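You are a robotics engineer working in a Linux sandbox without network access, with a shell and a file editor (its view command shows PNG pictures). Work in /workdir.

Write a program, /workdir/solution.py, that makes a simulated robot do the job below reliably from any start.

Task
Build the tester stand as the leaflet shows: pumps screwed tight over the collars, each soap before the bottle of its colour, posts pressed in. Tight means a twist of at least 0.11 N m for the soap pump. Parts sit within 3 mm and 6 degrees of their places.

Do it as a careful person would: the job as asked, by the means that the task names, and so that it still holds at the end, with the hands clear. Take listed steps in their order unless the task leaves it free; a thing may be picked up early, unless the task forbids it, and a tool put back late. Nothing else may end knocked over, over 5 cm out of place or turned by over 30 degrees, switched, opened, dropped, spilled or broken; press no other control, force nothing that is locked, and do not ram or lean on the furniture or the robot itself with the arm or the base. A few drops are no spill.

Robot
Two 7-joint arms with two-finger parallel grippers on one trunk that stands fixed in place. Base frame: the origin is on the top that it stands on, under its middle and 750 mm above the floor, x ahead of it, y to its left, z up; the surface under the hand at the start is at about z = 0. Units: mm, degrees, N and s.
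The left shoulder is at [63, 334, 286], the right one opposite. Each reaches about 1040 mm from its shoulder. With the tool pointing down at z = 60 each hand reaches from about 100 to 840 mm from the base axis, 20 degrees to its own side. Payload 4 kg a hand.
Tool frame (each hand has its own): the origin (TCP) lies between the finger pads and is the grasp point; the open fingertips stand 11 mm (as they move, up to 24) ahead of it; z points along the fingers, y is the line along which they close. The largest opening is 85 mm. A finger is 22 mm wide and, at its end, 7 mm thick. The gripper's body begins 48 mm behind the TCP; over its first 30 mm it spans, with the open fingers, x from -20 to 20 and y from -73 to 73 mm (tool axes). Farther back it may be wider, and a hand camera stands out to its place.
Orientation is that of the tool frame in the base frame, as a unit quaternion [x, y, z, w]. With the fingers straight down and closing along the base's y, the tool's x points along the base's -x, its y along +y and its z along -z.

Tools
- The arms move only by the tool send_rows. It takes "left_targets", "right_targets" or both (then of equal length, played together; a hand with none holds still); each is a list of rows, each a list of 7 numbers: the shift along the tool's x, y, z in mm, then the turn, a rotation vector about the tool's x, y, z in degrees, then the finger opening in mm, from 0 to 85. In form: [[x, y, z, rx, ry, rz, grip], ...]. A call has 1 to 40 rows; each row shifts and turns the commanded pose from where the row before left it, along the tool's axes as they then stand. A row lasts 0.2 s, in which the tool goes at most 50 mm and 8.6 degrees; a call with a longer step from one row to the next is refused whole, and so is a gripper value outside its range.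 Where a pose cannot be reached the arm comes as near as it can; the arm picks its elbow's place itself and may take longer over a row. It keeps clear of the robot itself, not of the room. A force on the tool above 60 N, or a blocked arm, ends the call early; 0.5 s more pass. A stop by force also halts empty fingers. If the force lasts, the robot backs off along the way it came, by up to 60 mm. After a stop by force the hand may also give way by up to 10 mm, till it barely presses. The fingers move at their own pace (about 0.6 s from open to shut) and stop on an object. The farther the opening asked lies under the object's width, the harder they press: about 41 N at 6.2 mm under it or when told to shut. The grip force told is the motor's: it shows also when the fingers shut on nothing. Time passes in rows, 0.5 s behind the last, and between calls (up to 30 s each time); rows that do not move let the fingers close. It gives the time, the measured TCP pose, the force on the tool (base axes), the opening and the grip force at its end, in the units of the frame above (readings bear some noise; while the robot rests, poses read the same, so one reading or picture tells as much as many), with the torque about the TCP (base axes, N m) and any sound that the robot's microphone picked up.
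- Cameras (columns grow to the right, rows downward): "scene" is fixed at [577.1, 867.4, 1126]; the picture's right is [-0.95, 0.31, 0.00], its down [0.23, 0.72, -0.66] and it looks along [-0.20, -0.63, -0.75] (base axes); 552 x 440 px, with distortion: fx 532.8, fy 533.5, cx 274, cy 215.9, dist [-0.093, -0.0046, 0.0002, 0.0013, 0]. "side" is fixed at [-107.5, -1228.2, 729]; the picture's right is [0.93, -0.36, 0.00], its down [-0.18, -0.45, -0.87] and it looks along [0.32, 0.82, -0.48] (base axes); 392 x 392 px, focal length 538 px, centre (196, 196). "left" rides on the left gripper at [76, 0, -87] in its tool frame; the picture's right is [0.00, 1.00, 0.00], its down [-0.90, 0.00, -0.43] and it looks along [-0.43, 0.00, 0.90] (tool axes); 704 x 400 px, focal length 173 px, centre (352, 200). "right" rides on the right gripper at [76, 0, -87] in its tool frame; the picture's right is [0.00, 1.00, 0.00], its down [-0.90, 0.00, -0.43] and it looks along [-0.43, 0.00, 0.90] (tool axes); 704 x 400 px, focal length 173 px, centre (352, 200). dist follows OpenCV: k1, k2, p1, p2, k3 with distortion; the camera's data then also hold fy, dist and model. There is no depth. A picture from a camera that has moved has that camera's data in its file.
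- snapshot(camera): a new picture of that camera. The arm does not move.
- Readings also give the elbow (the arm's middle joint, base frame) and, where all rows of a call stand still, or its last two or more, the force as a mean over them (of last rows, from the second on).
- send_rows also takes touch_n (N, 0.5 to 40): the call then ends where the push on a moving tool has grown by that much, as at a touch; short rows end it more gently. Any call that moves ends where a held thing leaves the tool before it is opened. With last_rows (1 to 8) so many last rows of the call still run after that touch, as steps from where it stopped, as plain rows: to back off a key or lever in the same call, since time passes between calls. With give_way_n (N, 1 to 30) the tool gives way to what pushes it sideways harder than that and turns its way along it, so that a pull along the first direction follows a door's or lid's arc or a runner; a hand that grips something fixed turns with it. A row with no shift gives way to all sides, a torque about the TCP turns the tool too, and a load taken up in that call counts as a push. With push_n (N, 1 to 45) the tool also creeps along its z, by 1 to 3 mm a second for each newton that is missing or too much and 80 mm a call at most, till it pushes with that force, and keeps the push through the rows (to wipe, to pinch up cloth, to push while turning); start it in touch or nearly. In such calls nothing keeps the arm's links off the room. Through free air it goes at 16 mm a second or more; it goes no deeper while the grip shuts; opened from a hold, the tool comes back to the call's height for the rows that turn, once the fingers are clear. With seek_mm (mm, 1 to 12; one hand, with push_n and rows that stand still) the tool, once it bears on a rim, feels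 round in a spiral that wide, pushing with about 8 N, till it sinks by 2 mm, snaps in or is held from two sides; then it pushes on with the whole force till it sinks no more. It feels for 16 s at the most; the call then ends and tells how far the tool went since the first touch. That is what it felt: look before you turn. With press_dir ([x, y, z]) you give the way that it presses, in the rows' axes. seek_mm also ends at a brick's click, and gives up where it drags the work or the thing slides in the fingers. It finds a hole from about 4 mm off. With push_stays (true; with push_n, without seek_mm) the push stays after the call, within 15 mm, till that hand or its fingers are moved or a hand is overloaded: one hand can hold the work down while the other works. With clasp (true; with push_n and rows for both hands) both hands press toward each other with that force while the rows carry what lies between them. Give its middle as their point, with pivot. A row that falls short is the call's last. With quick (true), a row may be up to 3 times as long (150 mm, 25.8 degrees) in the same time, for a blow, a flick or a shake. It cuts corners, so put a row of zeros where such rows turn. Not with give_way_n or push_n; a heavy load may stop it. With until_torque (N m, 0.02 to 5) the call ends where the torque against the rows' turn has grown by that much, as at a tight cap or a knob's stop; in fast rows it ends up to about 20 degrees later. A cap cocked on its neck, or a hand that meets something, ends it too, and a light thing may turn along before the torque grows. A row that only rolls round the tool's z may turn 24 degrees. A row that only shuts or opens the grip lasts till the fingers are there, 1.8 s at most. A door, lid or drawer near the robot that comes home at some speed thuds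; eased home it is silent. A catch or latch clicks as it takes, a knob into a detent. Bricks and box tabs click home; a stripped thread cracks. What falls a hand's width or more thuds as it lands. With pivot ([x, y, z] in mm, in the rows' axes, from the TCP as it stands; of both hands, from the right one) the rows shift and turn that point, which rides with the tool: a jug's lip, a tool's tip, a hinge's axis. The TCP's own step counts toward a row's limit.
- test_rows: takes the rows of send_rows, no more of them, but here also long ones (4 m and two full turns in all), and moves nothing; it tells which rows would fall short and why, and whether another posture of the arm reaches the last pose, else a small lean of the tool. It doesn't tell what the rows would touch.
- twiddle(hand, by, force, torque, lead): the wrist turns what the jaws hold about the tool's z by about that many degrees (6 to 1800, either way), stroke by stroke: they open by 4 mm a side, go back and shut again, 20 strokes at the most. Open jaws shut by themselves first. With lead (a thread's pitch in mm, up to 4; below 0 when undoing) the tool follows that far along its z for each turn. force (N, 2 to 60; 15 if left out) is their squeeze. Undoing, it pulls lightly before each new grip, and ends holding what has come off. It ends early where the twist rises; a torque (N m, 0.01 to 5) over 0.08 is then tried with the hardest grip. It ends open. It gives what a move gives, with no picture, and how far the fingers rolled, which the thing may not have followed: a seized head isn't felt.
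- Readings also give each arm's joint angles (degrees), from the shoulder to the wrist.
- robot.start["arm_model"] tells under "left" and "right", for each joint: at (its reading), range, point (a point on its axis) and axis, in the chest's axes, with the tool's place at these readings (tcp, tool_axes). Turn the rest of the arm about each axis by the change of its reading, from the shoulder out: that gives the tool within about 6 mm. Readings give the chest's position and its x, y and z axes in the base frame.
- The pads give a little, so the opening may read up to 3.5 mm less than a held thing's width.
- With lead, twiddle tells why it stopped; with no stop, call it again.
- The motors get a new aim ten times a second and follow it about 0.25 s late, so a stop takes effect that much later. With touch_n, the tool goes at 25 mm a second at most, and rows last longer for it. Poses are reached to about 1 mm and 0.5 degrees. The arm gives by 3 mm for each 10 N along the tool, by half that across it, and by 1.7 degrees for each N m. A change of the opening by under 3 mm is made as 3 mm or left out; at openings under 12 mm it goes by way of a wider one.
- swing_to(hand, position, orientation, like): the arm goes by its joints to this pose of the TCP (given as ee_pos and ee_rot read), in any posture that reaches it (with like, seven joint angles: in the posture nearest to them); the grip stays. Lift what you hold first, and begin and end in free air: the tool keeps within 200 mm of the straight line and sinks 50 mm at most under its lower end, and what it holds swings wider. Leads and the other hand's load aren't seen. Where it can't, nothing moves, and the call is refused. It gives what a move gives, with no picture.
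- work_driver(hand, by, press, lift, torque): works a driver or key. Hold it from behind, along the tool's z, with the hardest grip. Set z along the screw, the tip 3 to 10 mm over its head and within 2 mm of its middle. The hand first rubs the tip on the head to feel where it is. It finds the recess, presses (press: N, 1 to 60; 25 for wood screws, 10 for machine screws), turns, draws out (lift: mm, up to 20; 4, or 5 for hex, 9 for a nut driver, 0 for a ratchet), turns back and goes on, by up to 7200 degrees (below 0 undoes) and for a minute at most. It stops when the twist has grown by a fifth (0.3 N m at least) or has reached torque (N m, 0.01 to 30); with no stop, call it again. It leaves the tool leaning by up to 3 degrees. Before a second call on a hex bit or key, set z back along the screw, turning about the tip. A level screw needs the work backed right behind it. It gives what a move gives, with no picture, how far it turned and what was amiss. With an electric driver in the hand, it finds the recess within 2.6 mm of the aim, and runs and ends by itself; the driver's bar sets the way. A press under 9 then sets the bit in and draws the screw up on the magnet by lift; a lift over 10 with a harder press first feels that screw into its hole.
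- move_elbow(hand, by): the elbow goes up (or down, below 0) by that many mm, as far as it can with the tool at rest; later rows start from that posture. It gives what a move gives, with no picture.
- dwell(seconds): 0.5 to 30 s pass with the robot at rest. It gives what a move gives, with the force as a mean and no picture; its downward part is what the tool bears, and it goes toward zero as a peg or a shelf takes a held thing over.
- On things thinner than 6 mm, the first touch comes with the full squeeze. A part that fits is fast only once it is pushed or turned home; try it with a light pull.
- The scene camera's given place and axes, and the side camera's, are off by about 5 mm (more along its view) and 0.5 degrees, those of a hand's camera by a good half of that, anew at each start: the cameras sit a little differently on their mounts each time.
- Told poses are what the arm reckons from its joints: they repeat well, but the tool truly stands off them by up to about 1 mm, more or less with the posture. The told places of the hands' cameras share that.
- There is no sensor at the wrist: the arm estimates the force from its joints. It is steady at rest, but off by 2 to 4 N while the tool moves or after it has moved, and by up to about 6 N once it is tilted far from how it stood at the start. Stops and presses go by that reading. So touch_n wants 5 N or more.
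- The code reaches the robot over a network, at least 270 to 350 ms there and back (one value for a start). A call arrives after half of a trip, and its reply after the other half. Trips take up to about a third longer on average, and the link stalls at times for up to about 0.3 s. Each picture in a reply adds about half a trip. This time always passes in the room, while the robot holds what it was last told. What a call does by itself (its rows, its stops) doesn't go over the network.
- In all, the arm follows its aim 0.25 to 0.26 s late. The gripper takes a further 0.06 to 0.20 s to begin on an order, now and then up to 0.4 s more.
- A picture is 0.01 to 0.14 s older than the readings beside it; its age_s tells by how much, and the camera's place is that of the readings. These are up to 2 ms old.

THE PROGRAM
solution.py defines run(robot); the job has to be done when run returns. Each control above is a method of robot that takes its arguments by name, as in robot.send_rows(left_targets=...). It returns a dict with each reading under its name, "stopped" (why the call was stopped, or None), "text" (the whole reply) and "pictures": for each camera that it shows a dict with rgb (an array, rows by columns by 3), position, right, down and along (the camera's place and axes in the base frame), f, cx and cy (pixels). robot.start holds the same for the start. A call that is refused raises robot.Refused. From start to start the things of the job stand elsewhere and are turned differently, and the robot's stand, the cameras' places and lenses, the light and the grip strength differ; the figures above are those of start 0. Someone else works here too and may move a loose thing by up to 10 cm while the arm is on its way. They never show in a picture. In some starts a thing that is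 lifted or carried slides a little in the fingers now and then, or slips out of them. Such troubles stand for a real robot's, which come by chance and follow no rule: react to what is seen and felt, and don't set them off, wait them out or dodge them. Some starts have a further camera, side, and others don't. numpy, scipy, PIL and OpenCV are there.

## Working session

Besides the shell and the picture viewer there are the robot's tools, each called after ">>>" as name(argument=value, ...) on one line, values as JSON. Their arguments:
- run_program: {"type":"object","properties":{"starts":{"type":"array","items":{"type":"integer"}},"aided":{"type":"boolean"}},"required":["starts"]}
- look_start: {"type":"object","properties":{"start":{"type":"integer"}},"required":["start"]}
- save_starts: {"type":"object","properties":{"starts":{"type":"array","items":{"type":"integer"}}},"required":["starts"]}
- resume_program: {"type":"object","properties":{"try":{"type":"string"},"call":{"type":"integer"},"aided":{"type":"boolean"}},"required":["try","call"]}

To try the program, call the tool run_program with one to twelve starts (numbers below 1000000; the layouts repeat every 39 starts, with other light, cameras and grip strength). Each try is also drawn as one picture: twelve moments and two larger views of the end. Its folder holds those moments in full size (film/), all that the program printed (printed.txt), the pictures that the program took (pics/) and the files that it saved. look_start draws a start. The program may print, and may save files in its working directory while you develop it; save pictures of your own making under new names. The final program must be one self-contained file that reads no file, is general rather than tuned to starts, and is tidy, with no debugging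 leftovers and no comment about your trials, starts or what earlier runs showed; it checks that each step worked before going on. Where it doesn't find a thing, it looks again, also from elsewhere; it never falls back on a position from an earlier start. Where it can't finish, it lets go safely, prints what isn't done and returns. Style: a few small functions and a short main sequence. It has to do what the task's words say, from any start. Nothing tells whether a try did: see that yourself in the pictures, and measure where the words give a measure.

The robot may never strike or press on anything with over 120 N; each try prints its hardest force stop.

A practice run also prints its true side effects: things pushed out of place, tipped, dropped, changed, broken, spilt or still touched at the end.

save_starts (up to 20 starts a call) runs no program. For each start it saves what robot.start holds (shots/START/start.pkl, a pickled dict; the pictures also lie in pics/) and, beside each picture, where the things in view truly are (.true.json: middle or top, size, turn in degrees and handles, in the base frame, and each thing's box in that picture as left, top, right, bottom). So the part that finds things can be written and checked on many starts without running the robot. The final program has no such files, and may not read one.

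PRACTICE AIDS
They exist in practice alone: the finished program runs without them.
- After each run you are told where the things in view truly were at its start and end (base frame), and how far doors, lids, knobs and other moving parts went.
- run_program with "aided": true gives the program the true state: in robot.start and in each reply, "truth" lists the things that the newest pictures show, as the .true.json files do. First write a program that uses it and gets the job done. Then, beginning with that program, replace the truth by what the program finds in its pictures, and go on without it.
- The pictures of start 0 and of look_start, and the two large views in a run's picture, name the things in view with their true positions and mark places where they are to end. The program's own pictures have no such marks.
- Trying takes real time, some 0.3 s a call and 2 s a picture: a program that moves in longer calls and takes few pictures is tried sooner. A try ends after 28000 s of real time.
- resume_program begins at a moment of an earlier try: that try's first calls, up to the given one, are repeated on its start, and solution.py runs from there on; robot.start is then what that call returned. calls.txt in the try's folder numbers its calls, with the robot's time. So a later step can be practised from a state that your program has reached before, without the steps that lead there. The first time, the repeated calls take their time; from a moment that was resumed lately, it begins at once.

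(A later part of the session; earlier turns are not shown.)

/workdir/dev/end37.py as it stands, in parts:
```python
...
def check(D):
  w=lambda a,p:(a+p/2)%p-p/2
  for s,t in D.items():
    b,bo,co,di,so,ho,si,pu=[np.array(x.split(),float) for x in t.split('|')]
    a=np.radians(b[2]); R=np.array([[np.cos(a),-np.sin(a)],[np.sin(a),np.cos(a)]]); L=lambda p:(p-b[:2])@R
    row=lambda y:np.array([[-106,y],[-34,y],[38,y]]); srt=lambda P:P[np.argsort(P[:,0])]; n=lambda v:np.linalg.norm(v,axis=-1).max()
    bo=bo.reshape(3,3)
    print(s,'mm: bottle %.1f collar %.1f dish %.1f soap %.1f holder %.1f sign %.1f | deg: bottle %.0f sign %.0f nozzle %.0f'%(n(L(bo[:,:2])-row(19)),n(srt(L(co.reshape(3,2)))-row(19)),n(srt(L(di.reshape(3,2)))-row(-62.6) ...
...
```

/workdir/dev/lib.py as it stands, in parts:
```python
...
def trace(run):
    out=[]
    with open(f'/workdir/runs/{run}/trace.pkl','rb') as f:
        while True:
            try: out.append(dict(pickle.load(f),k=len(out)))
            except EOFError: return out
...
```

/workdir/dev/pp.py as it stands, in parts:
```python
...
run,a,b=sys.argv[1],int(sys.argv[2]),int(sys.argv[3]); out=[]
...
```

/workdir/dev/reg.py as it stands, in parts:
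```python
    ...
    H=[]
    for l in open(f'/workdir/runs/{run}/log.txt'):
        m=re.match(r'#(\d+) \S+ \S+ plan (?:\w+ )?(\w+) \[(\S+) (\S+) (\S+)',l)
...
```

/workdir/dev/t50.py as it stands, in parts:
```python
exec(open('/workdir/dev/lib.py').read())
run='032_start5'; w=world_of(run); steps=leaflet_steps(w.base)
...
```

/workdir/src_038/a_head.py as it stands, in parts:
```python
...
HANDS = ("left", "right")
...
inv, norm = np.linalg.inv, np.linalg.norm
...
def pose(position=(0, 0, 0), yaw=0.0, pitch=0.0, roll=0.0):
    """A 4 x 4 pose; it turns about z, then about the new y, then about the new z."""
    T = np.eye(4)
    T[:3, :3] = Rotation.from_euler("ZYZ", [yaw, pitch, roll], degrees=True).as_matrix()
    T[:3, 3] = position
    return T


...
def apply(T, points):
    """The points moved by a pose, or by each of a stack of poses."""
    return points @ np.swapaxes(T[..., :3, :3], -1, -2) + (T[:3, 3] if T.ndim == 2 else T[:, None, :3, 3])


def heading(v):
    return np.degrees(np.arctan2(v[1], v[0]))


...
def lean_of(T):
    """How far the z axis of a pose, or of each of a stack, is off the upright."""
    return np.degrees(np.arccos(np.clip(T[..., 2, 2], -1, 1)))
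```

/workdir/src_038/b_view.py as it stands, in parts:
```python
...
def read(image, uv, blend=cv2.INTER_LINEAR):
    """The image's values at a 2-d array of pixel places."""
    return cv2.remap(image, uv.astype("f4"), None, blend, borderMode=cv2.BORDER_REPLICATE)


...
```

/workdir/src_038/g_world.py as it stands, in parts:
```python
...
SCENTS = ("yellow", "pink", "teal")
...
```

View /workdir/runs/038_start943/film.png

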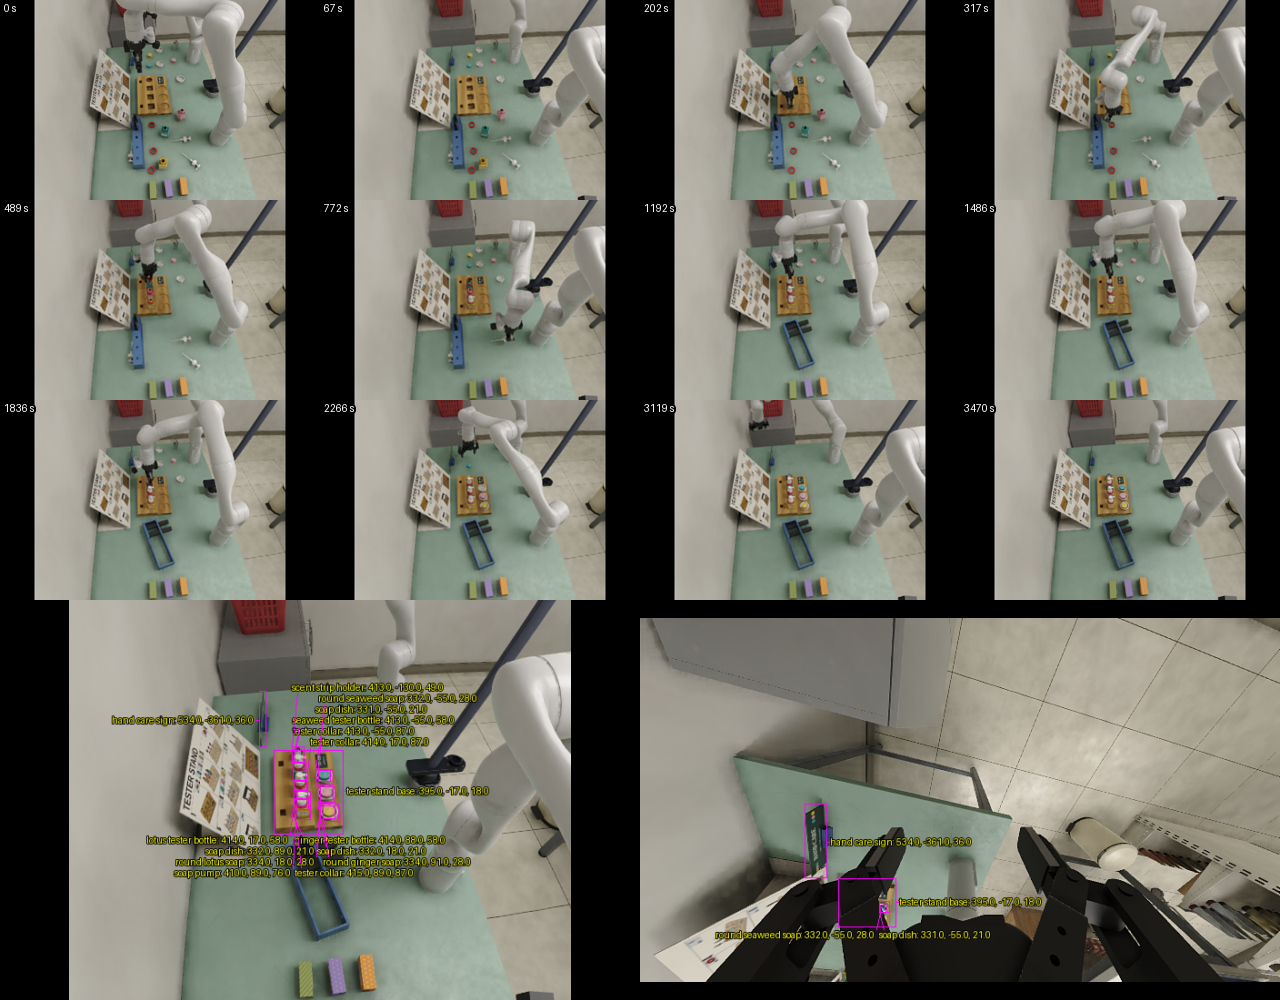

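```bash
cd /workdir; cat > dev/end38.py <<'E'
from end37 import check
D={612:"359 83 -90|378 189 1 378 117 -89 378 45 -89|378 189 378 117 378 46|297 189 297 45 296 117|297 190 297 117 297 45|379 -29|439 84 -90|374 117 -89",
654:"355 -17 -89|373 89 92 374 18 -88 375 -55 -178|374 90 374 18 374 -55|291 89 291 17 293 -56|292 87 292 17 293 -58|376 -129|434 -16 91|369 89 -87",
694:"352 0 -90|371 107 -90 371 34 91 372 -37 0|372 -37 370 107 370 34|289 33 289 107 290 -38|290 106 289 34 290 -39|372 -111|432 1 -90|367 -37 -90",
734:"413 -56 -88|430 50 -178 431 -21 93 433 -93 3|434 -93 431 -21 430 51|348 48 350 -23 352 -95|348 48 350 -23 352 -96|436 -167|492 -52 -88|426 -22 -89",
774:"250 48 -45|189 137 46 239 86 -135 290 35 -134|240 86 290 34 189 138|131 80 181 29 232 -23|129 82 181 29 231 -22|342 -17|305 104 135|185 134 -45",
814:"400 50 -90|419 156 92 419 84 -178 419 12 -89|419 84 419 12 420 156|338 157 338 12 338 84|338 157 337 84 337 15|420 -62|479 50 90|414 84 -87",
854:"388 134 -86|400 241 -85 404 169 95 409 97 -86|404 170 409 97 399 240|319 236 328 91 324 164|321 237 323 165 328 92|414 24|467 139 -86|404 97 -88",
894:"239 143 10.5|132 142 -79 203 155 102 273 168 -169|203 156 272 168 132 143|218 74 147 62 289 87|146 62 216 76 288 89|346 182|227 221 10|203 150 10",
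935:"413 135 -94|440 240 177 434 168 87 429 96 -93|434 167 440 239 429 96|348 101 359 246 353 173|358 246 355 174 347 101|424 23|492 129 -94|435 240 -95",
943:"395 -17 -91|414 88 90 414 17 -90 413 -55 91|414 17 413 -55 415 89|332 18 332 89 331 -55|334 91 334 18 332 -55|413 -130|534 -361 -94|410 89 -91",
988:"346 163 91|330 56 2 328 129 -87 326 201 -177|330 56 329 129 325 201|409 202 412 59 410 130|411 60 409 131 408 203|325 275|267 161 -89|333 129 97",
1028:"338 88 -92|361 193 178 358 121 -91 356 50 179|356 50 359 121 361 193|280 197 277 125 275 53|281 195 278 124 276 52|354 -25|418 85 -92|351 50 -95"}
check(D)
E
cd dev; python3 end38.py; cd ..; cat dev/pp.py; python3 dev/pp.py 038s943 230 420
```

```text
612 mm: bottle 0.0 collar 1.0 dish 0.6 soap 1.2 holder 1.0 sign 1.4 | deg: bottle 1 sign 0 nozzle 1
654 mm: bottle 0.9 collar 2.0 dish 1.4 soap 1.9 holder 0.4 sign 0.4 | deg: bottle 1 sign 0 nozzle 2
694 mm: bottle 1.4 collar 1.4 dish 1.1 soap 1.2 holder 1.4 sign 1.4 | deg: bottle 1 sign 0 nozzle 0
734 mm: bottle 1.8 collar 1.8 dish 1.4 soap 1.4 holder 0.3 sign 1.2 | deg: bottle 1 sign 0 nozzle -1
774 mm: bottle 0.8 collar 1.7 dish 1.4 soap 3.8 holder 1.0 sign 0.9 | deg: bottle 1 sign 0 nozzle 0
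814 mm: bottle 0.0 collar 1.0 dish 1.2 soap 3.0 holder 1.0 sign 0.0 | deg: bottle 2 sign 0 nozzle 3
854 mm: bottle 0.7 collar 1.2 dish 1.0 soap 3.3 holder 0.9 sign 0.5 | deg: bottle 1 sign 0 nozzle -2
894 mm: bottle 1.0 collar 1.1 dish 1.8 soap 1.2 holder 0.4 sign 2.4 | deg: bottle 2 sign -0 nozzle -0
935 mm: bottle 0.9 collar 0.8 dish 1.4 soap 2.2 holder 1.1 sign 0.5 | deg: bottle 1 sign 0 nozzle -1
943 mm: bottle 2.0 collar 0.9 dish 2.5 soap 1.1 holder 1.2 sign 347.8 | deg: bottle 2 sign -3 nozzle 0
988 mm: bottle 1.3 collar 1.4 dish 1.8 soap 2.0 holder 0.4 sign 0.6 | deg: bottle 2 sign 0 nozzle 6
1028 mm: bottle 0.7 collar 0.9 dish 1.2 soap 2.2 holder 1.0 sign 1.1 | deg: bottle 1 sign 0 nozzle -3
# pp.py RUN a b : tool poses of the pictures between two calls
import glob,json,os,sys,numpy as np
run,a,b=sys.argv[1],int(sys.argv[2]),int(sys.argv[3]); out=[]
for f in sorted(glob.glob(f'/workdir/runs/{run.replace("s","_start")}/pics/*.json'),key=lambda f:int(os.path.basename(f).split('_')[0])):
    n=int(os.path.basename(f).split('_')[0])
    if not a<=n<=b or n==0: continue
    d=json.load(open(f)); R=np.array([d['right'],d['down'],d['along']]).T
    Rc=np.array([[0,1,0],[-.9,0,-.43],[-.43,0,.9]]).T; Rt=R@np.linalg.inv(Rc); p=np.array(d['position'])-Rt@[76,0,-87]
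    out.append(f"{n}{os.path.basename(f).split('_')[1][0]}{p.round().astype(int).tolist()}y{np.degrees(np.arctan2(Rt[1,0],Rt[0,0])):.0f}t{np.degrees(np.arccos(min(1,-Rt[2,2]/np.linalg.norm(Rt[:,2])))):.0f}".replace(' ',''))
print(' '.join(out))
230l[421,100,227]y-121t45 232l[423,101,203]y-121t45 237l[353,128,182]y-35t0 248l[348,130,182]y-35t0 275l[347,130,182]y-35t0 279r[242,317,162]y-3t0 281r[237,246,107]y-2t1 283r[240,315,82]y-2t1 294r[260,144,232]y67t0 296r[282,241,233]y145t0 298r[233,174,232]y148t0 300r[151,20,232]y76t0 302r[92,89,232]y86t0 305r[138,150,158]y147t36 307r[174,210,102]y148t35 309r[100,91,94]y148t34 311r[137,151,77]y147t35 318r[416,2,227]y-75t55 320r[415,3,202]y-75t55 326r[358,-39,182]y44t0 337r[354,-36,182]y45t0 361r[355,-37,182]y45t0 364l[553,375,174]y-7t12 366l[544,305,177]y-7t12 368l[561,444,113]y-7t12 370l[554,374,120]y-7t12 377l[217,-223,93]y-45t5 382l[223,-211,156]y-135t45 385l[168,-155,101]y-137t44 387l[265,-257,75]y-137t44 389l[217,-205,77]y-137t44 396l[401,-56,227]y179t45 398l[401,-55,204]y179t45 403l[363,-4,183]y-48t0 414l[358,0,182]y-48t0
```

```bash
cd /workdir; cat dev/end.py; for r in runs/036_start*; do echo $r; grep -E 'sits \w+ soap|hold \w+ soap' $r/log.txt | cut -c1-150 | head -12; done 2>/dev/null | head -60; cat dev/common.py; cat src/d_fit.py
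```

```text
import pickle, sys, numpy as np
def last(run):
    f=open(f'/workdir/runs/{run}/trace.pkl','rb'); L=[]
    try:
        while True: L.append(pickle.load(f))
    except EOFError: pass
    return L[-1]['truth']
lanes=(-106,-34,38)
PL={'bottle':[(x,19) for x in lanes],'collar':[(x,19) for x in lanes],'dish':[(x,-62.6) for x in lanes],'round':[(x,-62.6) for x in lanes],'holder':[(112,19)],'sign':[(0,79)]}
allo={k:[] for k in PL}
for run in sys.argv[1:]:
    T=last(run); b=T[0]; a=np.radians(b['yaw']); R=np.array([[np.cos(a),np.sin(a)],[-np.sin(a),np.cos(a)]])
    out={k:[] for k in PL}
    for t in T[1:]:
        k=next((k for k in PL if k in t['name']),None)
        if k is None: continue
        p=R@(np.array(t['centre'][:2])-b['centre'][:2]); d=min((p-q for q in PL[k]),key=np.linalg.norm)
        out[k].append(d)
        if np.linalg.norm(d)<10: allo[k].append(d)
    print(run, ' '.join(f"{k[:3]} "+','.join(f"{np.linalg.norm(d):.1f}" for d in out[k]) for k in PL))
for k in PL: print(k, np.mean(allo[k],0).round(2), np.std(allo[k],0).round(2))
runs/036_start17
#420 t1429 c154 hold yellow soap 1.00 ERR [0.8 0.3 1.6] tilt 0 [0.  0.1 1.4] [ 0. -0.] 0
#422 t1435 c154 hold yellow soap 0.80 ERR [1.2 0.3 1.7] tilt 0 [0.  0.1 1.9] [ 0. -0.] 0
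#426 t1441 c154 sits yellow soap 0.88 ERR [-0.3 -0.7 -0. ] tilt 0 0.27 0.56 0.17 [ 0.2 -0.5 -0. ]
#436 t1464 c158 hold pink soap 0.49 ERR [0.9 0.  1.3] tilt 0 [0.  0.  1.5] [ 0. -0.] 0
#438 t1467 c158 hold pink soap 0.50 ERR [0.9 0.4 1. ] tilt 0 [0.  0.  1.2] [ 0. -0.] 0
#442 t1474 c158 sits pink soap 0.82 ERR [-1.3 -1.1  1. ] tilt 0 0.53 2.23 0.10 [ 1.6 -1.2  1. ]
#454 t1513 c162 hold teal soap 0.87 ERR [-0.1 -0.9  0.7] tilt 1 [0.1 0.  1.2] [ 0. -0.] 0
#456 t1516 c162 hold teal soap 0.60 ERR [ 0.5 -0.5  1.1] tilt 0 [0. 0. 1.] [ 0. -0.] 0
#460 t1523 c162 sits teal soap 0.80 ERR [-1.3  0.5 -0.1] tilt 0 0.26 0.75 0.21 [-0.  -0.7 -0.1]
runs/036_start18
#391 t1346 c161 hold yellow soap 0.85 ERR [ 0.1 -0.1  0.2] tilt 0 [-0.1 -0.   0.2] [-0.  0.] 0
#393 t1350 c161 hold yellow soap 1.00 ERR [ 0.6 -0.1  0. ] tilt 0 [-0.1 -0.   0.2] [-0.  0.] 0
#397 t1357 c161 sits yellow soap 0.87 ERR [-0.3 -1.4  0.4] tilt 0 0.23 0.78 0.14 [0.1 0.7 0.4]
#407 t1385 c164 hold pink soap 0.90 ERR [0.4 0.3 0.4] tilt 1 [-0.   0.   0.8] [ 0. -0.] 0
#409 t1391 c164 hold pink soap 0.88 ERR [0.2 0.5 1.5] tilt 1 [-0.  -0.   1.4] [-0. -0.] 0
#413 t1398 c164 sits pink soap 0.76 ERR [ 0.2 -1.2  1.3] tilt 0 0.44 2.27 0.47 [0.9 1.7 1.3]
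#423 t1422 c167 hold teal soap 0.97 ERR [ 0.7 -0.8 -0.4] tilt 0 [-0.1 -0.1  0.2] [-0.  0.] 0
#425 t1428 c167 hold teal soap 0.98 ERR [-0.2 -0.2  0.3] tilt 0 [-0.1 -0.1  0.4] [-0. -0.] 0
#429 t1435 c167 sits teal soap 0.91 ERR [-0.1 -1.8  0.2] tilt 0 0.25 0.78 0.19 [0.8 0.1 0.2]
runs/036_start37
#456 t1533 c204 hold yellow soap 1.00 ERR [-0.   1.   0.5] tilt 1 [-0.1  0.1 -0.1] [ 0. -0.] 0
#458 t1539 c204 hold yellow soap 0.79 ERR [0.4 0.1 0.9] tilt 0 [ 0.  -0.1  0.4] [-0. -0.] 0
#463 t1548 c205 sits yellow soap 0.91 ERR [-1.2  0.2  0.3] tilt 0 0.23 1.68 0.78 [-0.9 -1.2  0.3]
#473 t1573 c208 hold pink soap 0.68 ERR [0.8 0.6 0.2] tilt 0 [-0.  -0.1  0.3] [-0.  0.] 0
#475 t1576 c208 hold pink soap 0.52 ERR [0.7 0.4 0.2] tilt 0 [-0.  -0.1  0.7] [-0.  0.] 0
#479 t1583 c209 sits pink soap 0.85 ERR [-0.7  0.4  0.3] tilt 0 0.23 1.20 0.17 [-0.  -1.1  0.3]
#489 t1615 c212 hold teal soap 0.70 ERR [-1.8  1.6 -1.3] tilt 0 [-0.1  0.  -1.1] [0. 0.] 0
#491 t1621 c212 hold teal soap 0.59 ERR [-0.3  1.1 -0.5] tilt 0 [-0.   0.  -1.1] [0. 0.] 0
#496 t1631 c212 sits teal soap 0.74 ERR [-1.8  1.6  0.6] tilt 0 0.17 1.64 0.17 [-1.4 -0.6  0.6]
runs/036_start4
#600 t2092 c316 hold yellow soap 0.93 ERR [ 0.8 -0.3  0.8] tilt 0 [-0.1 -0.1  0.7] [-0.  0.] 0
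#602 t2095 c316 hold yellow soap 0.97 ERR [0.1 0.4 0.2] tilt 0 [-0.2  0.   0.5] [0. 0.] 0
#606 t2103 c316 sits yellow soap 0.93 ERR [-0.3 -0.7 -0.2] tilt 0 0.25 0.16 0.07 [-0.1  0.1 -0.2]
#625 t2150 c326 hold pink soap 0.84 ERR [-0.3  0.2  0.4] tilt 1 [ 0.   0.1 -0.7] [0. 0.] 0
#627 t2156 c326 hold pink soap 0.79 ERR [-0.3  0.5  0.7] tilt 1 [-0.  -0.  -0.3] [-0.  0.] 0
#632 t2166 c326 sits pink soap 0.85 ERR [-0.1 -1.9  1.1] tilt 0 0.46 1.26 0.41 [0.3 0.6 1.1]
#642 t2192 c332 hold teal soap 0.96 ERR [-0.5  0.6  1.3] tilt 0 [0.1 0.1 1.5] [ 0. -0.] 0
#644 t2195 c332 hold teal soap 1.00 ERR [-0.2  0.8  1.7] tilt 0 [0.1 0.1 2.6] [ 0. -0.] 0
#649 t2203 c333 sits teal soap 0.86 ERR [ 0.4  0.2 -0.3] tilt 0 0.27 1.03 0.08 [-0.1  1.  -0.3]
runs/036_start42
#407 t1372 c168 hold yellow soap 0.82 ERR [0.5 0.4 1.6] tilt 0 [-0.   0.1  1.5] [0. 0.] 0
#409 t1377 c168 hold yellow soap 0.80 ERR [0.1 0.5 0.8] tilt 0 [-0.   0.1  0.4] [ 0. -0.] 0
#413 t1384 c168 sits yellow soap 0.84 ERR [0.3 0.1 0.2] tilt 0 0.26 1.05 0.33 [1.  0.1 0.2]
#423 t1409 c170 hold pink soap 0.96 ERR [-0.4 -0.1  1.2] tilt 1 [ 0.  -0.1  1. ] [-0. -0.] 0
#425 t1413 c170 hold pink soap 0.86 ERR [-0.   0.3  1.3] tilt 0 [ 0.1 -0.1  1.6] [-0. -0.] 0
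#429 t1420 c170 sits pink soap 0.70 ERR [ 0.5 -1.4 -0.1] tilt 0 0.21 1.06 0.30 [ 0.9  0.4 -0.1]
#439 t1449 c173 hold teal soap 0.87 ERR [-0.1 -0.5  0. ] tilt 0 [ 0.  -0.1  0.1] [-0.   0.1] 0
#441 t1451 c173 hold teal soap 0.71 ERR [-0.7 -0.1  0.9] tilt 0 [ 0.  -0.1  0.6] [-0.  0.] 0
#445 t1458 c173 sits teal soap 0.94 ERR [0.2 0.2 0.5] tilt 0 0.22 0.92 0.45 [-0.5  0.6  0.5]
runs/036_start49
#506 t1718 c179 hold yellow soap 0.89 ERR [0.3 0.7 1.2] tilt 0 [-0.   0.1  1.2] [ 0. -0.] 0
#508 t1723 c179 hold yellow soap 0.94 ERR [ 0.6 -0.5  1.5] tilt 0 [-0.1 -0.   1. ] [-0. -0.] 0
#512 t1731 c179 sits yellow soap 0.84 ERR [-1.6 -0.2  0.3] tilt 0 0.20 1.30 0.33 [-0.5 -1.1  0.3]
#523 t1770 c184 hold pink soap 0.64 ERR [ 0.9 -0.1  0.2] tilt 0 [ 0.1 -0.   0.8] [-0. -0.] 0
#525 t1773 c184 hold pink soap 0.50 ERR [ 0.2 -0.4  0.7] tilt 0 [0.  0.  1.1] [ 0. -0.] 0
#529 t1780 c184 sits pink soap 0.67 ERR [-0.  -1.7  0.4] tilt 0 0.22 0.52 0.13 [ 0.  -0.3  0.4]
#539 t1804 c189 hold teal soap 0.86 ERR [ 1.  -0.1  0.1] tilt 0 [ 0.1 -0.   0.3] [-0. -0.] 0
#541 t1808 c189 hold teal soap 0.65 ERR [ 0.3 -0.4  0.3] tilt 0 [ 0.1 -0.   0.1] [-0. -0.] 0
#545 t1816 c189 sits teal soap 0.73 ERR [0.  0.3 0.1] tilt 0 0.24 1.23 0.26 [-1.   0.7  0.1]
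import cv2,numpy as np,json,glob,pickle
def load(run, pat='*'):
    out=[]
    for f in sorted(glob.glob(f'/workdir/runs/{run}/pics/{pat}.png')):
        c=json.load(open(f[:-3]+'json')); c['rgb']=cv2.imread(f)[...,::-1].copy(); c['name']=f.split('/')[-1][:-4]; c['cam']=c['name'].split('_')[1]; out.append(c)
    return out
def truth(s): return json.load(open(f'/workdir/shots/{s%39}/pics/000_scene.true.json'))['things']
def tile(ims,cols,out):
    h=max(i.shape[0] for i in ims); w=max(i.shape[1] for i in ims); rows=(len(ims)+cols-1)//cols
    M=np.zeros((rows*h,cols*w,3),np.uint8)
    for k,i in enumerate(ims): M[k//cols*h:k//cols*h+i.shape[0],k%cols*w:k%cols*w+i.shape[1]]=i
    cv2.imwrite(out,M[...,::-1])
def draw(v,things,others=(),S=4,crop=None,edges=False,G=None):
    im=cv2.resize(v.rgb,None,fx=S,fy=S,interpolation=cv2.INTER_CUBIC); allp=[]
    for t in things:
        P,N,rim=G['outline'](t,v,others)
        uv=v.project(G['apply'](t.T,P))[0]; allp+=list(uv)
        for p in uv: cv2.circle(im,tuple(np.int32((p+.5)*S*8-4)),8,(255,0,255) if t.colour not in('pink','red') else (0,0,255),-1,shift=3)
    if crop and allp:
        c=(np.min(allp,0)+np.max(allp,0))/2*S; h=crop//2; x,y=int(np.clip(c[0],h,im.shape[1]-h)),int(np.clip(c[1],h,im.shape[0]-h)); im=im[y-h:y+h,x-h:x+h]
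    return im.copy()


# ---------------------------------------------------------------- fitting shapes to edges

def along_loop(view, T, loop):
    """Points every few pixels along a closed line, with its outward normals in the picture."""
    uv, depth = view.project(apply(T, loop))
    if depth.min() < 15:
        return np.zeros((0, 3)), np.zeros((0, 2))
    step = np.roll(uv, -1, 0) - uv
    length = norm(step, axis=1) + 1e-9
    turn = np.sign((uv[:, 0] * step[:, 1] - uv[:, 1] * step[:, 0]).sum())
    ends = np.cumsum(length)
    at = np.arange(0.7, ends[-1], np.clip(ends[-1] / 70, 2.0, 7.0))
    i = np.searchsorted(ends, at)
    rest = ((ends[i] - at) / length[i])[:, None]
    points = rest * loop[i] + (1 - rest) * np.roll(loop, -1, 0)[i]
    return points, turn * step[i, ::-1] * [1, -1] / length[i, None]


def outline(thing, view, cover):
    """The visible silhouette and rims: points in the thing's frame, normals, and which are rims."""
    shape = np.zeros(cover.shape, "u1")
    lines = []
    for solid in thing.solids:
        corners = apply(thing.T, solid.corners)
        view.paint(shape, corners, 1)
        hull = cv2.convexHull(view.project(corners)[0].astype("f4"), returnPoints=False)[:, 0]
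        lines.append((*along_loop(view, thing.T, solid.corners[hull]), False))
    eye = apply(inv(thing.T), view.T[:3, 3])
    lines += [(*along_loop(view, thing.T, rim), True) for rim in RIMS.get(thing.kind, []) if eye[2] > rim[0, 2] + 20]
    points = np.vstack([line[0] for line in lines] + [np.zeros((1, 3))])
    normals = np.vstack([line[1] for line in lines] + [np.zeros((1, 2))])
    rim = np.concatenate([np.full(len(line[0]), line[2]) for line in lines] + [[False]])
    world = apply(thing.T, points)
    uv = view.project(world)[0][None]
    keep = normals.any(1) & (rim | (read(shape, uv + 2 * normals)[0] == 0))
    keep &= read(cover, uv, cv2.INTER_NEAREST)[0] < world[:, 2] + 1
    return points[keep], normals[keep], rim[keep]


def find_edges(thing, view, cover, reach):
    """The outline's points and normals, and for each the pixel and strength of the edge next to it."""
    points, normals, rim = outline(thing, view, cover)
    if len(points) < 4:
        return points[:0], normals[:0], normals[:0], np.zeros(0)
    uv = view.project(apply(thing.T, points))[0]
    s = np.arange(-reach - 3, reach + 3.1, 0.5)
    lines = uv[:, None] + s[:, None] * normals[:, None]
    side = (normals[:, ::-1] * [1, -1])[:, None]
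    image = view.rgb.astype("f4")
    profile = sum(read(image, lines + k * side) for k in (-0.8, 0, 0.8)) / 3 / np.exp(view.table[2])
    slope = gaussian_filter1d(profile, 1.5, axis=1, order=1)
    own = view.likeness(thing.colour, lines)
    leaves = np.clip(np.roll(own, 4, 1) - np.roll(own, -4, 1), 0, 1)
    strength = norm(slope, axis=2)
    fitting = np.where(rim[:, None], slope.sum(2) > 0, leaves)
    peak = (strength >= np.roll(strength, 1, 1)) & (strength > np.roll(strength, -1, 1)) & (np.abs(s) <= reach)
    score = peak * np.sqrt(strength) * (0.05 + fitting) * np.exp(-0.5 * (s / reach) ** 2)
    row, best = np.arange(len(uv)), score.argmax(1).clip(1, len(s) - 2)
    a, b, c = (strength[row, best + k] for k in (-1, 0, 1))
    offset = s[best] + 0.25 * np.clip((c - a) / (2 * b - a - c + 1e-9), -1, 1)
    weight = np.minimum(b / 0.025, 1) * np.minimum(0.1 + 2 * fitting[row, best], 1) * (score[row, best] > 0)
    return points, normals, uv + offset[:, None] * normals, weight


def align(sights, place, sigma, reaches):
    """Finds the values x for place(x) at which the (thing, view, cover) sights show their edges best.

    sigma tells how far each value may be off. Returns the share of the outline that was matched.
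    """
    sigma = np.array(sigma, float)
    x = np.zeros(len(sigma))
    for reach in reaches:
        place(x * sigma)
        edges = [(t, v, *find_edges(t, v, cover, reach)) for t, v, cover in sights]
        weight = np.concatenate([e[5] for e in edges] + [[]])
        if len(weight) < 10:
            return 0.0

        def miss(y):
            place(y * sigma)
            return np.concatenate([((v.project(apply(t.T, points))[0] - found) * normals).sum(1)
                                   for t, v, points, normals, found, _ in edges])

        start = miss(x)
        J = np.array([(miss(x + 1e-3 * e) - start) / 1e-3 if wide else 0 * start
                      for e, wide in zip(np.eye(len(x)), sigma)]).T
        step, left = 0 * x, start
        for tolerance in np.geomspace(reach, max(reach / 5, 0.5), 6):
            w = weight / (1 + (left / tolerance) ** 2) ** 2
            step = -np.linalg.solve(J.T @ (J * w[:, None]) + np.eye(len(x)), J.T @ (w * start) + x)
            left = start + J @ step
        x = x + step
    place(x * sigma)
    return float(np.mean(weight * (np.abs(left) < 1.0)))


def refine(thing, covers, sigma, reaches=(6, 4, 2, 2), frame=None):
    """Moves the thing onto its edges; sigma is for shifts and turns in the given frame."""
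    frame = pose(thing.centre) if frame is None else frame
    local = inv(frame) @ thing.T

    def place(x):
        thing.T = frame @ twist(x) @ local

    return align([(thing, view, cover) for view, cover in covers.items()], place, sigma, reaches)
```

```bash
cd /workdir; python3 - <<'E'
from PIL import Image, ImageDraw
import glob
ns=[279,283,305,361,364,366,368,370,377]
W=Image.new('RGB',(704*3,400*3))
for i,n in enumerate(ns):
    f=glob.glob(f'runs/038_start943/pics/{n:03d}_*.png')[0]; im=Image.open(f).convert('RGB'); ImageDraw.Draw(im).text((5,5),str(n),fill='red'); W.paste(im,(704*(i%3),400*(i//3)))
W.resize((1584,900)).save('view/a.png')
E
sed -n '361,382p' runs/038_start943/calls.txt | tr '\n' ';'
```

```text
361 1195.7 s send_rows;362 1196.1 s snapshot;363 1200.6 s send_rows;364 1204.1 s send_rows;365 1205.5 s send_rows;366 1209.0 s send_rows;367 1211.3 s send_rows;368 1228.8 s send_rows;369 1230.5 s send_rows;370 1232.4 s send_rows;371 1236.2 s send_rows;372 1236.5 s snapshot;373 1240.8 s send_rows;374 1244.3 s send_rows;375 1246.2 s send_rows;376 1249.5 s send_rows;377 1252.3 s send_rows;378 1269.8 s send_rows;379 1271.6 s send_rows;380 1273.5 s send_rows;381 1277.3 s send_rows;382 1277.7 s snapshot;
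```

View /workdir/view/a.png

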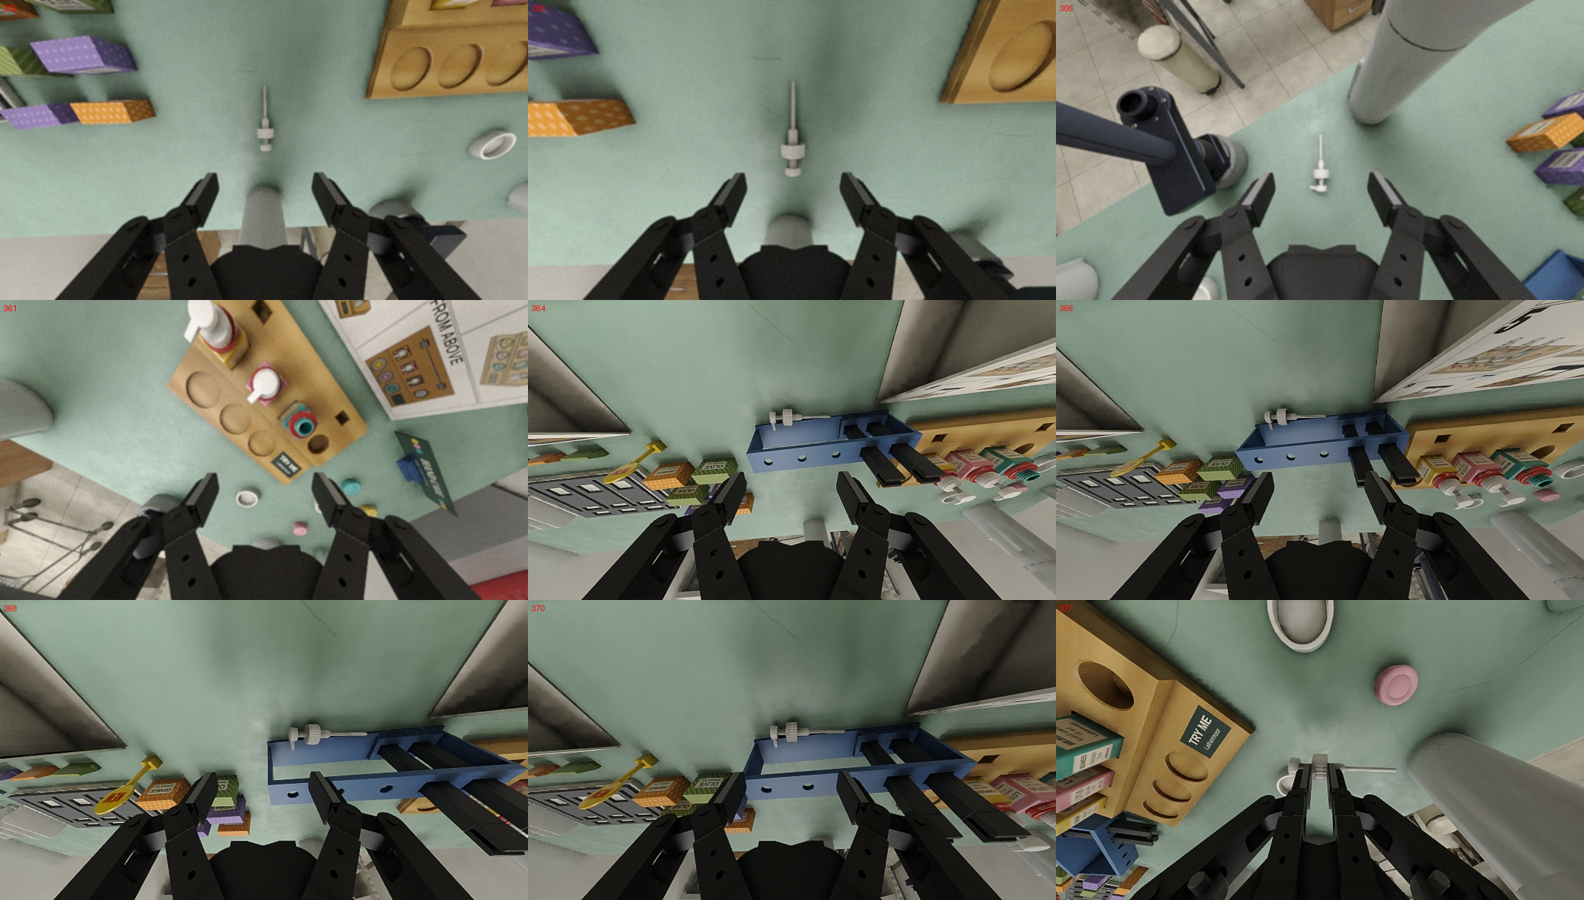

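```bash
cd /workdir; python3 - <<'E'
from PIL import Image
import glob,os
pics=sorted((int(os.path.basename(f).split('_')[0]),f) for f in glob.glob('runs/038_start943/pics/*.png') if '/000_' not in f)
calls=[l.split() for l in open('runs/038_start943/calls.txt')]
sn=[c for c in calls if c[3]=='snapshot']
i=[p[0] for p in pics].index(370); print(len(pics),len(sn),sn[i],sn[i+1])
print([(c[0],c[1],c[3]) for c in calls[int(sn[i][0])-2:int(sn[i+1][0])+1]])
W=Image.new('RGB',(1600,1100))
W.paste(Image.open(pics[i][1]).convert('RGB').crop((280,130,600,290)).resize((1280,640),Image.BICUBIC),(0,0))
W.paste(Image.open(pics[i+1][1]).convert('RGB').crop((290,170,490,270)).resize((800,400),Image.BICUBIC),(0,650))
W.paste(Image.open('runs/038_start943/film/05_772s.png').convert('RGB').crop((160,220,360,440)).resize((400,440),Image.BICUBIC),(800,650))
W.paste(Image.open('runs/038_start943/film/06_1192s.png').convert('RGB').crop((160,220,360,440)).resize((400,440),Image.BICUBIC),(1200,650))
W.save('view/a.png')
E
```

```text
335 335 ['321', '1065.6', 's', 'snapshot'] ['327', '1086.8', 's', 'snapshot']
[('320', '1065.3', 'send_rows'), ('321', '1065.6', 'snapshot'), ('322', '1068.9', 'send_rows'), ('323', '1073.2', 'send_rows'), ('324', '1074.7', 'send_rows'), ('325', '1078.0', 'send_rows'), ('326', '1086.4', 'send_rows'), ('327', '1086.8', 'snapshot'), ('328', '1091.0', 'send_rows')]
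```

View /workdir/view/a.png

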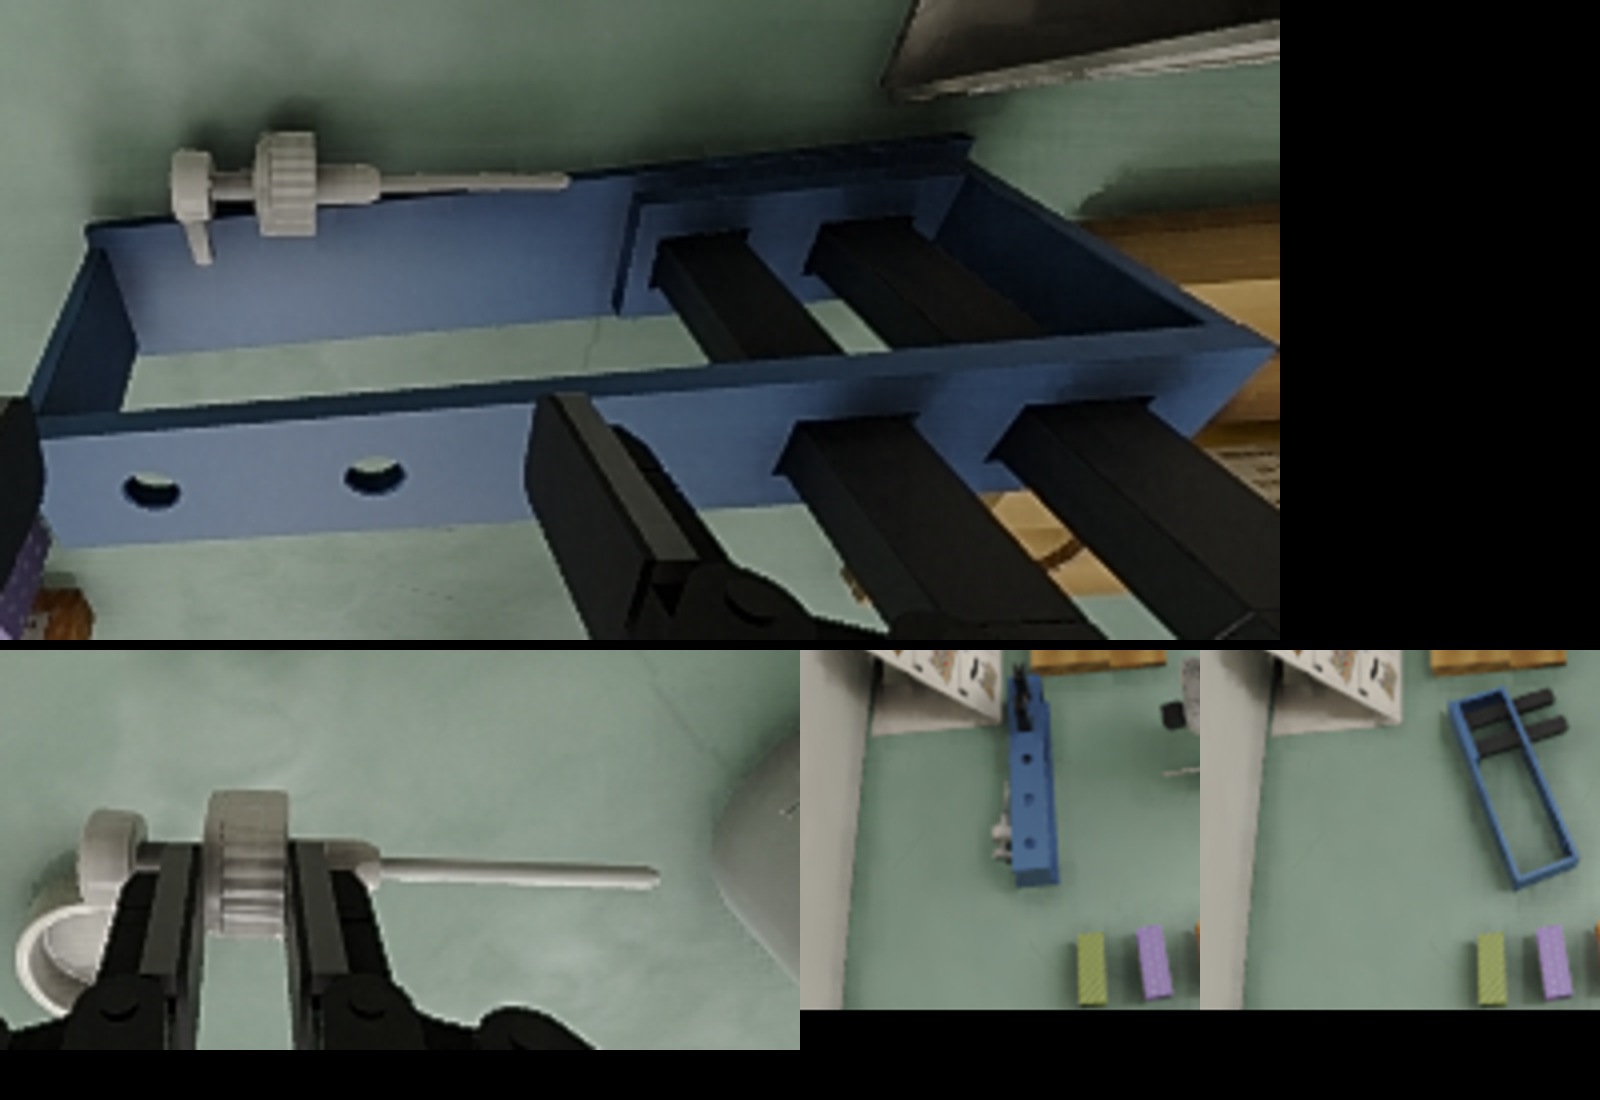

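```bash
cd /workdir; cat > /tmp/s1.py <<'E'
exec(open('/workdir/dev/lib.py').read())
import re
E=[]
for run in sorted(glob.glob('/workdir/runs/036_start*')+glob.glob('/workdir/runs/032_start*')):
    run=os.path.basename(run); tr=trace(run); T=tr[-1]['truth']; b=T[0]; B=pose([*b['centre'][:2],0],b['yaw'])
    log=open(f'/workdir/runs/{run}/log.txt').read()
    for col,name,x in zip(SCENTS,('ginger','lotus','seaweed'),(-106,-34,38)):
        t=[t for t in T if 'round' in t['name'] and name in t['name']]; m=re.findall(rf'#(\d+) \S+ \S+ sits {col} soap.*\[([^\]]*)\]\n',log)
        if not t or not m: continue
        d=apply(inv(B),np.array(t[0]['centre']))[:2]-[x,-62.6]; me=np.array(m[-1][1].split(),float)
        if norm(d)>10: continue
        st=next(s for s in tr if s['n']>=int(m[-1][0])); A=st['arms'][HANDS.index(st['hand'])]['T']; yaw=heading((inv(B)@A)[:,1])-90; R=pose(yaw=-yaw)[:2,:2]
        E.append([*(R@d),*(R@(me[:2]-d)),me[2]]); 
        if norm(d)>1.7 or norm(me[:2])>1.8: print(run,col,'true(tool xy)',R@d,'meas',R@me[:2],'z %.1f'%me[2],'tilt %.0f'%(180-lean_of(A)))
E=np.array(E); print(len(E),'mean',E.mean(0).round(2),'std',E.std(0)*10,'max meas err',norm(E[:,2:4],axis=1).max())
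E
python3 /tmp/s1.py; for s in 774 814 854; do python3 dev/pp.py 038s$s 0 2000 | tr ' ' '\n' | tail -n 62 | tr '\n' ' '; echo; echo; done
```

```text
032_start0 yellow true(tool xy) [2.4 0.1] meas [ 0.2 -0.1] z -0.1 tilt 5
032_start12 yellow true(tool xy) [-1.8 -1.3] meas [-0.6 -0.5] z -0.3 tilt 5
032_start33 yellow true(tool xy) [-1.6  0.8] meas [0.2 0.6] z -0.4 tilt 5
032_start33 pink true(tool xy) [ 3.2 -0.3] meas [2.3 0.2] z 1.4 tilt 5
032_start33 teal true(tool xy) [ 1.6 -0.4] meas [ 1.4 -1.1] z 0.9 tilt 30
032_start34 pink true(tool xy) [1.8 0.4] meas [0.6 0.9] z -0.5 tilt 5
032_start34 teal true(tool xy) [1.7 1.1] meas [1.1 1.3] z 0.6 tilt 0
032_start37 pink true(tool xy) [-0.2 -3.9] meas [ 0.8 -1.3] z 0.8 tilt 0
032_start37 teal true(tool xy) [-1.3 -1.5] meas [ 0.2 -2.1] z 0.2 tilt 5
032_start38 yellow true(tool xy) [-2.  -0.7] meas [ 0.6 -0.1] z 0.4 tilt 6
032_start38 pink true(tool xy) [-0.5  0.5] meas [1.5 1.3] z 1.1 tilt 5
032_start4 pink true(tool xy) [-2.2  1.1] meas [-0.1  0.6] z 0.0 tilt 37
032_start5 pink true(tool xy) [ 1.8 -0.4] meas [ 2.1 -0.2] z 1.5 tilt 5
036_start17 pink true(tool xy) [0.5 1.1] meas [2.  0.3] z 1.0 tilt 1
036_start18 pink true(tool xy) [ 1.6 -0.5] meas [1.9 0.1] z 1.3 tilt 5
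036_start37 yellow true(tool xy) [-1.6 -1.2] meas [ 0.6 -1.4] z 0.3 tilt 5
036_start37 teal true(tool xy) [-1.2 -1.7] meas [ 1.2 -0.9] z 0.6 tilt 5
036_start4 pink true(tool xy) [-1.4  1.6] meas [0.6 0.2] z 1.1 tilt 20
036_start6 yellow true(tool xy) [-2.6  0.1] meas [ 1.3 -0.3] z 0.8 tilt 5
036_start62 yellow true(tool xy) [-2.7  0.3] meas [ 0.5 -1.2] z 0.0 tilt 5
036_start68 teal true(tool xy) [-2.2  0.9] meas [0.9 0.8] z 0.3 tilt 0
71 mean [-0.1  0.   0.7 -0.1  0.2] std [12.   8.7 11.8  7.   5.1] max meas err 3.9304448720775658
561r[297,22,204]y-60t55 566r[252,-32,182]y57t0 577r[247,-33,183]y58t0 587r[247,-34,182]y58t0 610r[247,-33,181]y58t0 612r[310,-186,159]y47t10 614r[310,-186,115]y46t10 620r[131,80,155]y180t10 622r[132,81,58]y179t10 627r[130,79,97]y180t10 631l[187,-205,159]y42t10 633l[189,-204,114]y41t10 639l[182,27,79]y-90t10 641l[181,29,57]y-90t10 646l[181,30,98]y-90t10 648l[333,-287,159]y-95t0 650l[334,-285,113]y-96t0 656l[231,-23,126]y-1t0 658l[231,-22,57]y-1t0 663l[232,-22,96]y-1t0 666r[423,-180,166]y-62t5 668r[425,-182,121]y-61t5 675r[132,80,95]y74t5 677r[131,80,71]y74t5 683r[130,83,110]y74t5 687l[212,-315,166]y38t5 689l[214,-313,121]y38t5 695l[181,29,96]y-90t5 697l[180,31,74]y-90t5 701l[181,29,113]y-91t5 704r[213,-463,168]y-47t30 706r[214,-461,124]y-46t30 713r[224,-21,125]y164t30 715r[227,-22,77]y164t30 719r[225,-21,114]y164t30 721r[362,-381,188]y-1t10 723r[365,-376,143]y-1t10 729r[343,-19,122]y14t10 731r[343,-18,102]y14t10 736r[342,-18,125]y15t10 738r[510,244,270]y90t20 740r[430,234,216]y91t20 742r[501,236,191]y92t20 748r[240,172,203]y135t20 750r[238,172,181]y135t20 759l[501,290,272]y84t0 761l[570,288,217]y91t0 763l[431,287,192]y91t0 765l[499,287,193]y90t0 771l[376,31,206]y-45t1 773l[376,34,178]y-45t1 781r[492,-292,200]y-84t0 783r[632,-281,200]y-85t0 785r[563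,-287,200]y-85t0 787r[493,-293,146]y-85t0 789r[633,-280,122]y-85t0 791r[562,-286,121]y-85t0 798r[305,105,243]y135t0 800r[304,104,224]y135t0 805r[354,154,258]y135t0 807r[253,56,257]y135t1 809r[303,104,259]y135t1 

397l[358,60,182]y-42t0 408l[358,61,182]y-42t0 432l[358,62,182]y-42t0 434l[313,-181,158]y-48t5 436l[315,-181,113]y-49t5 443l[338,156,78]y30t5 445l[336,155,57]y30t5 451l[339,157,100]y31t5 453l[210,-214,158]y23t5 455l[210,-214,113]y24t5 461l[337,83,107]y-135t5 463l[339,83,55]y-135t5 469l[337,83,97]y-135t5 471l[252,-395,159]y-83t10 473l[251,-395,114]y-83t10 479l[337,12,79]y45t10 481l[337,12,57]y45t10 486l[338,12,96]y45t10 489r[567,-226,165]y-67t0 491r[566,-226,119]y-66t0 497r[337,156,97]y45t0 500r[337,156,75]y45t1 504r[336,158,113]y45t0 506r[424,-344,167]y46t5 508r[423,-342,121]y47t5 514r[337,84,98]y135t5 516r[336,86,74]y135t6 520r[336,85,113]y135t5 522r[591,-373,165]y94t0 524r[591,-370,120]y94t0 530r[336,12,94]y45t0 532r[338,12,72]y45t0 539r[336,16,110]y45t1 541r[439,-171,187]y46t0 543r[438,-171,142]y47t0 549r[417,-61,123]y45t0 551r[418,-61,101]y45t0 556r[417,-61,125]y45t0 558r[506,255,271]y88t20 560r[432,255,216]y89t20 562r[504,255,190]y89t20 569r[478,147,224]y90t20 571r[479,148,182]y90t20 576r[477,147,204]y90t20 578r[478,147,179]y90t20 586l[507,305,272]y89t0 588l[575,303,217]y90t0 590l[435,303,193]y90t0 592l[504,303,192]y90t0 598l[478,-49,204]y-90t0 600l[481,-50,182]y-90t0 609r[431,-315,200]y-86t0 611r[571,-307,200]y-87t0 613r[501,-311,201]y-86t0 615r[431,-314,146]y-86t0 617r[571,-305,120]y-87t0 619r[500,-309,120]y-86t0 625r[481,52,246]y90t0 627r[477,51,224]y90t0 632r[548,52,262]y90t0 634r[408,52,262]y90t0 636r[478,52,262]y90t0 

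613l[363,-95,78]y-95t34 620l[403,81,224]y-116t55 622l[402,83,202]y-116t55 627l[346,133,182]y-34t0 637l[342,141,183]y-34t0 660l[342,140,182]y-34t0 663r[124,96,157]y-23t5 665r[126,98,113]y-22t5 672r[319,237,77]y34t6 674r[319,238,57]y34t5 680r[318,237,102]y31t6 682r[200,11,157]y31t5 684r[200,11,112]y30t5 690r[324,166,79]y139t5 692r[323,166,58]y139t5 697r[323,165,98]y139t5 700l[140,-162,158]y38t10 702l[132,-162,113]y37t10 709l[327,93,76]y-131t10 711l[326,90,56]y-131t10 716l[326,90,98]y-131t10 719r[373,-264,165]y-19t5 721r[374,-264,120]y-20t5 727r[319,235,95]y34t5 729r[320,237,73]y34t5 734r[319,238,110]y34t5 736r[567,-263,166]y19t0 738r[568,-263,120]y19t0 744r[323,166,94]y49t0 746r[324,165,75]y49t0 750r[324,167,113]y49t0 752r[350,-340,168]y19t5 754r[352,-340,123]y19t5 761r[326,95,97]y139t5 763r[328,93,74]y139t5 767r[328,94,114]y139t5 769r[289,-241,187]y25t20 771r[288,-240,143]y25t20 777r[417,24,129]y-11t20 779r[418,23,102]y-11t20 784r[418,25,126]y-12t20 787l[493,420,272]y93t0 789l[562,421,217]y93t0 791l[423,415,193]y93t0 793l[492,419,192]y93t0 799l[461,240,205]y-86t0 801l[462,238,180]y-86t0 809l[493,372,273]y-88t0 811l[425,373,218]y-89t0 813l[566,375,192]y-89t0 815l[494,374,192]y-89t0 821l[475,40,203]y-86t0 823l[474,39,178]y-85t0 831l[445,-168,199]y-90t5 833l[516,-168,200]y-90t5 835l[445,-170,145]y-89t5 837l[516,-168,120]y-90t5 843l[467,139,244]y-86t5 845l[469,140,223]y-86t5 850l[397,134,261]y-86t5 852l[538,144,261]y-86t5 854l[467,139,261]y-86t5 
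```

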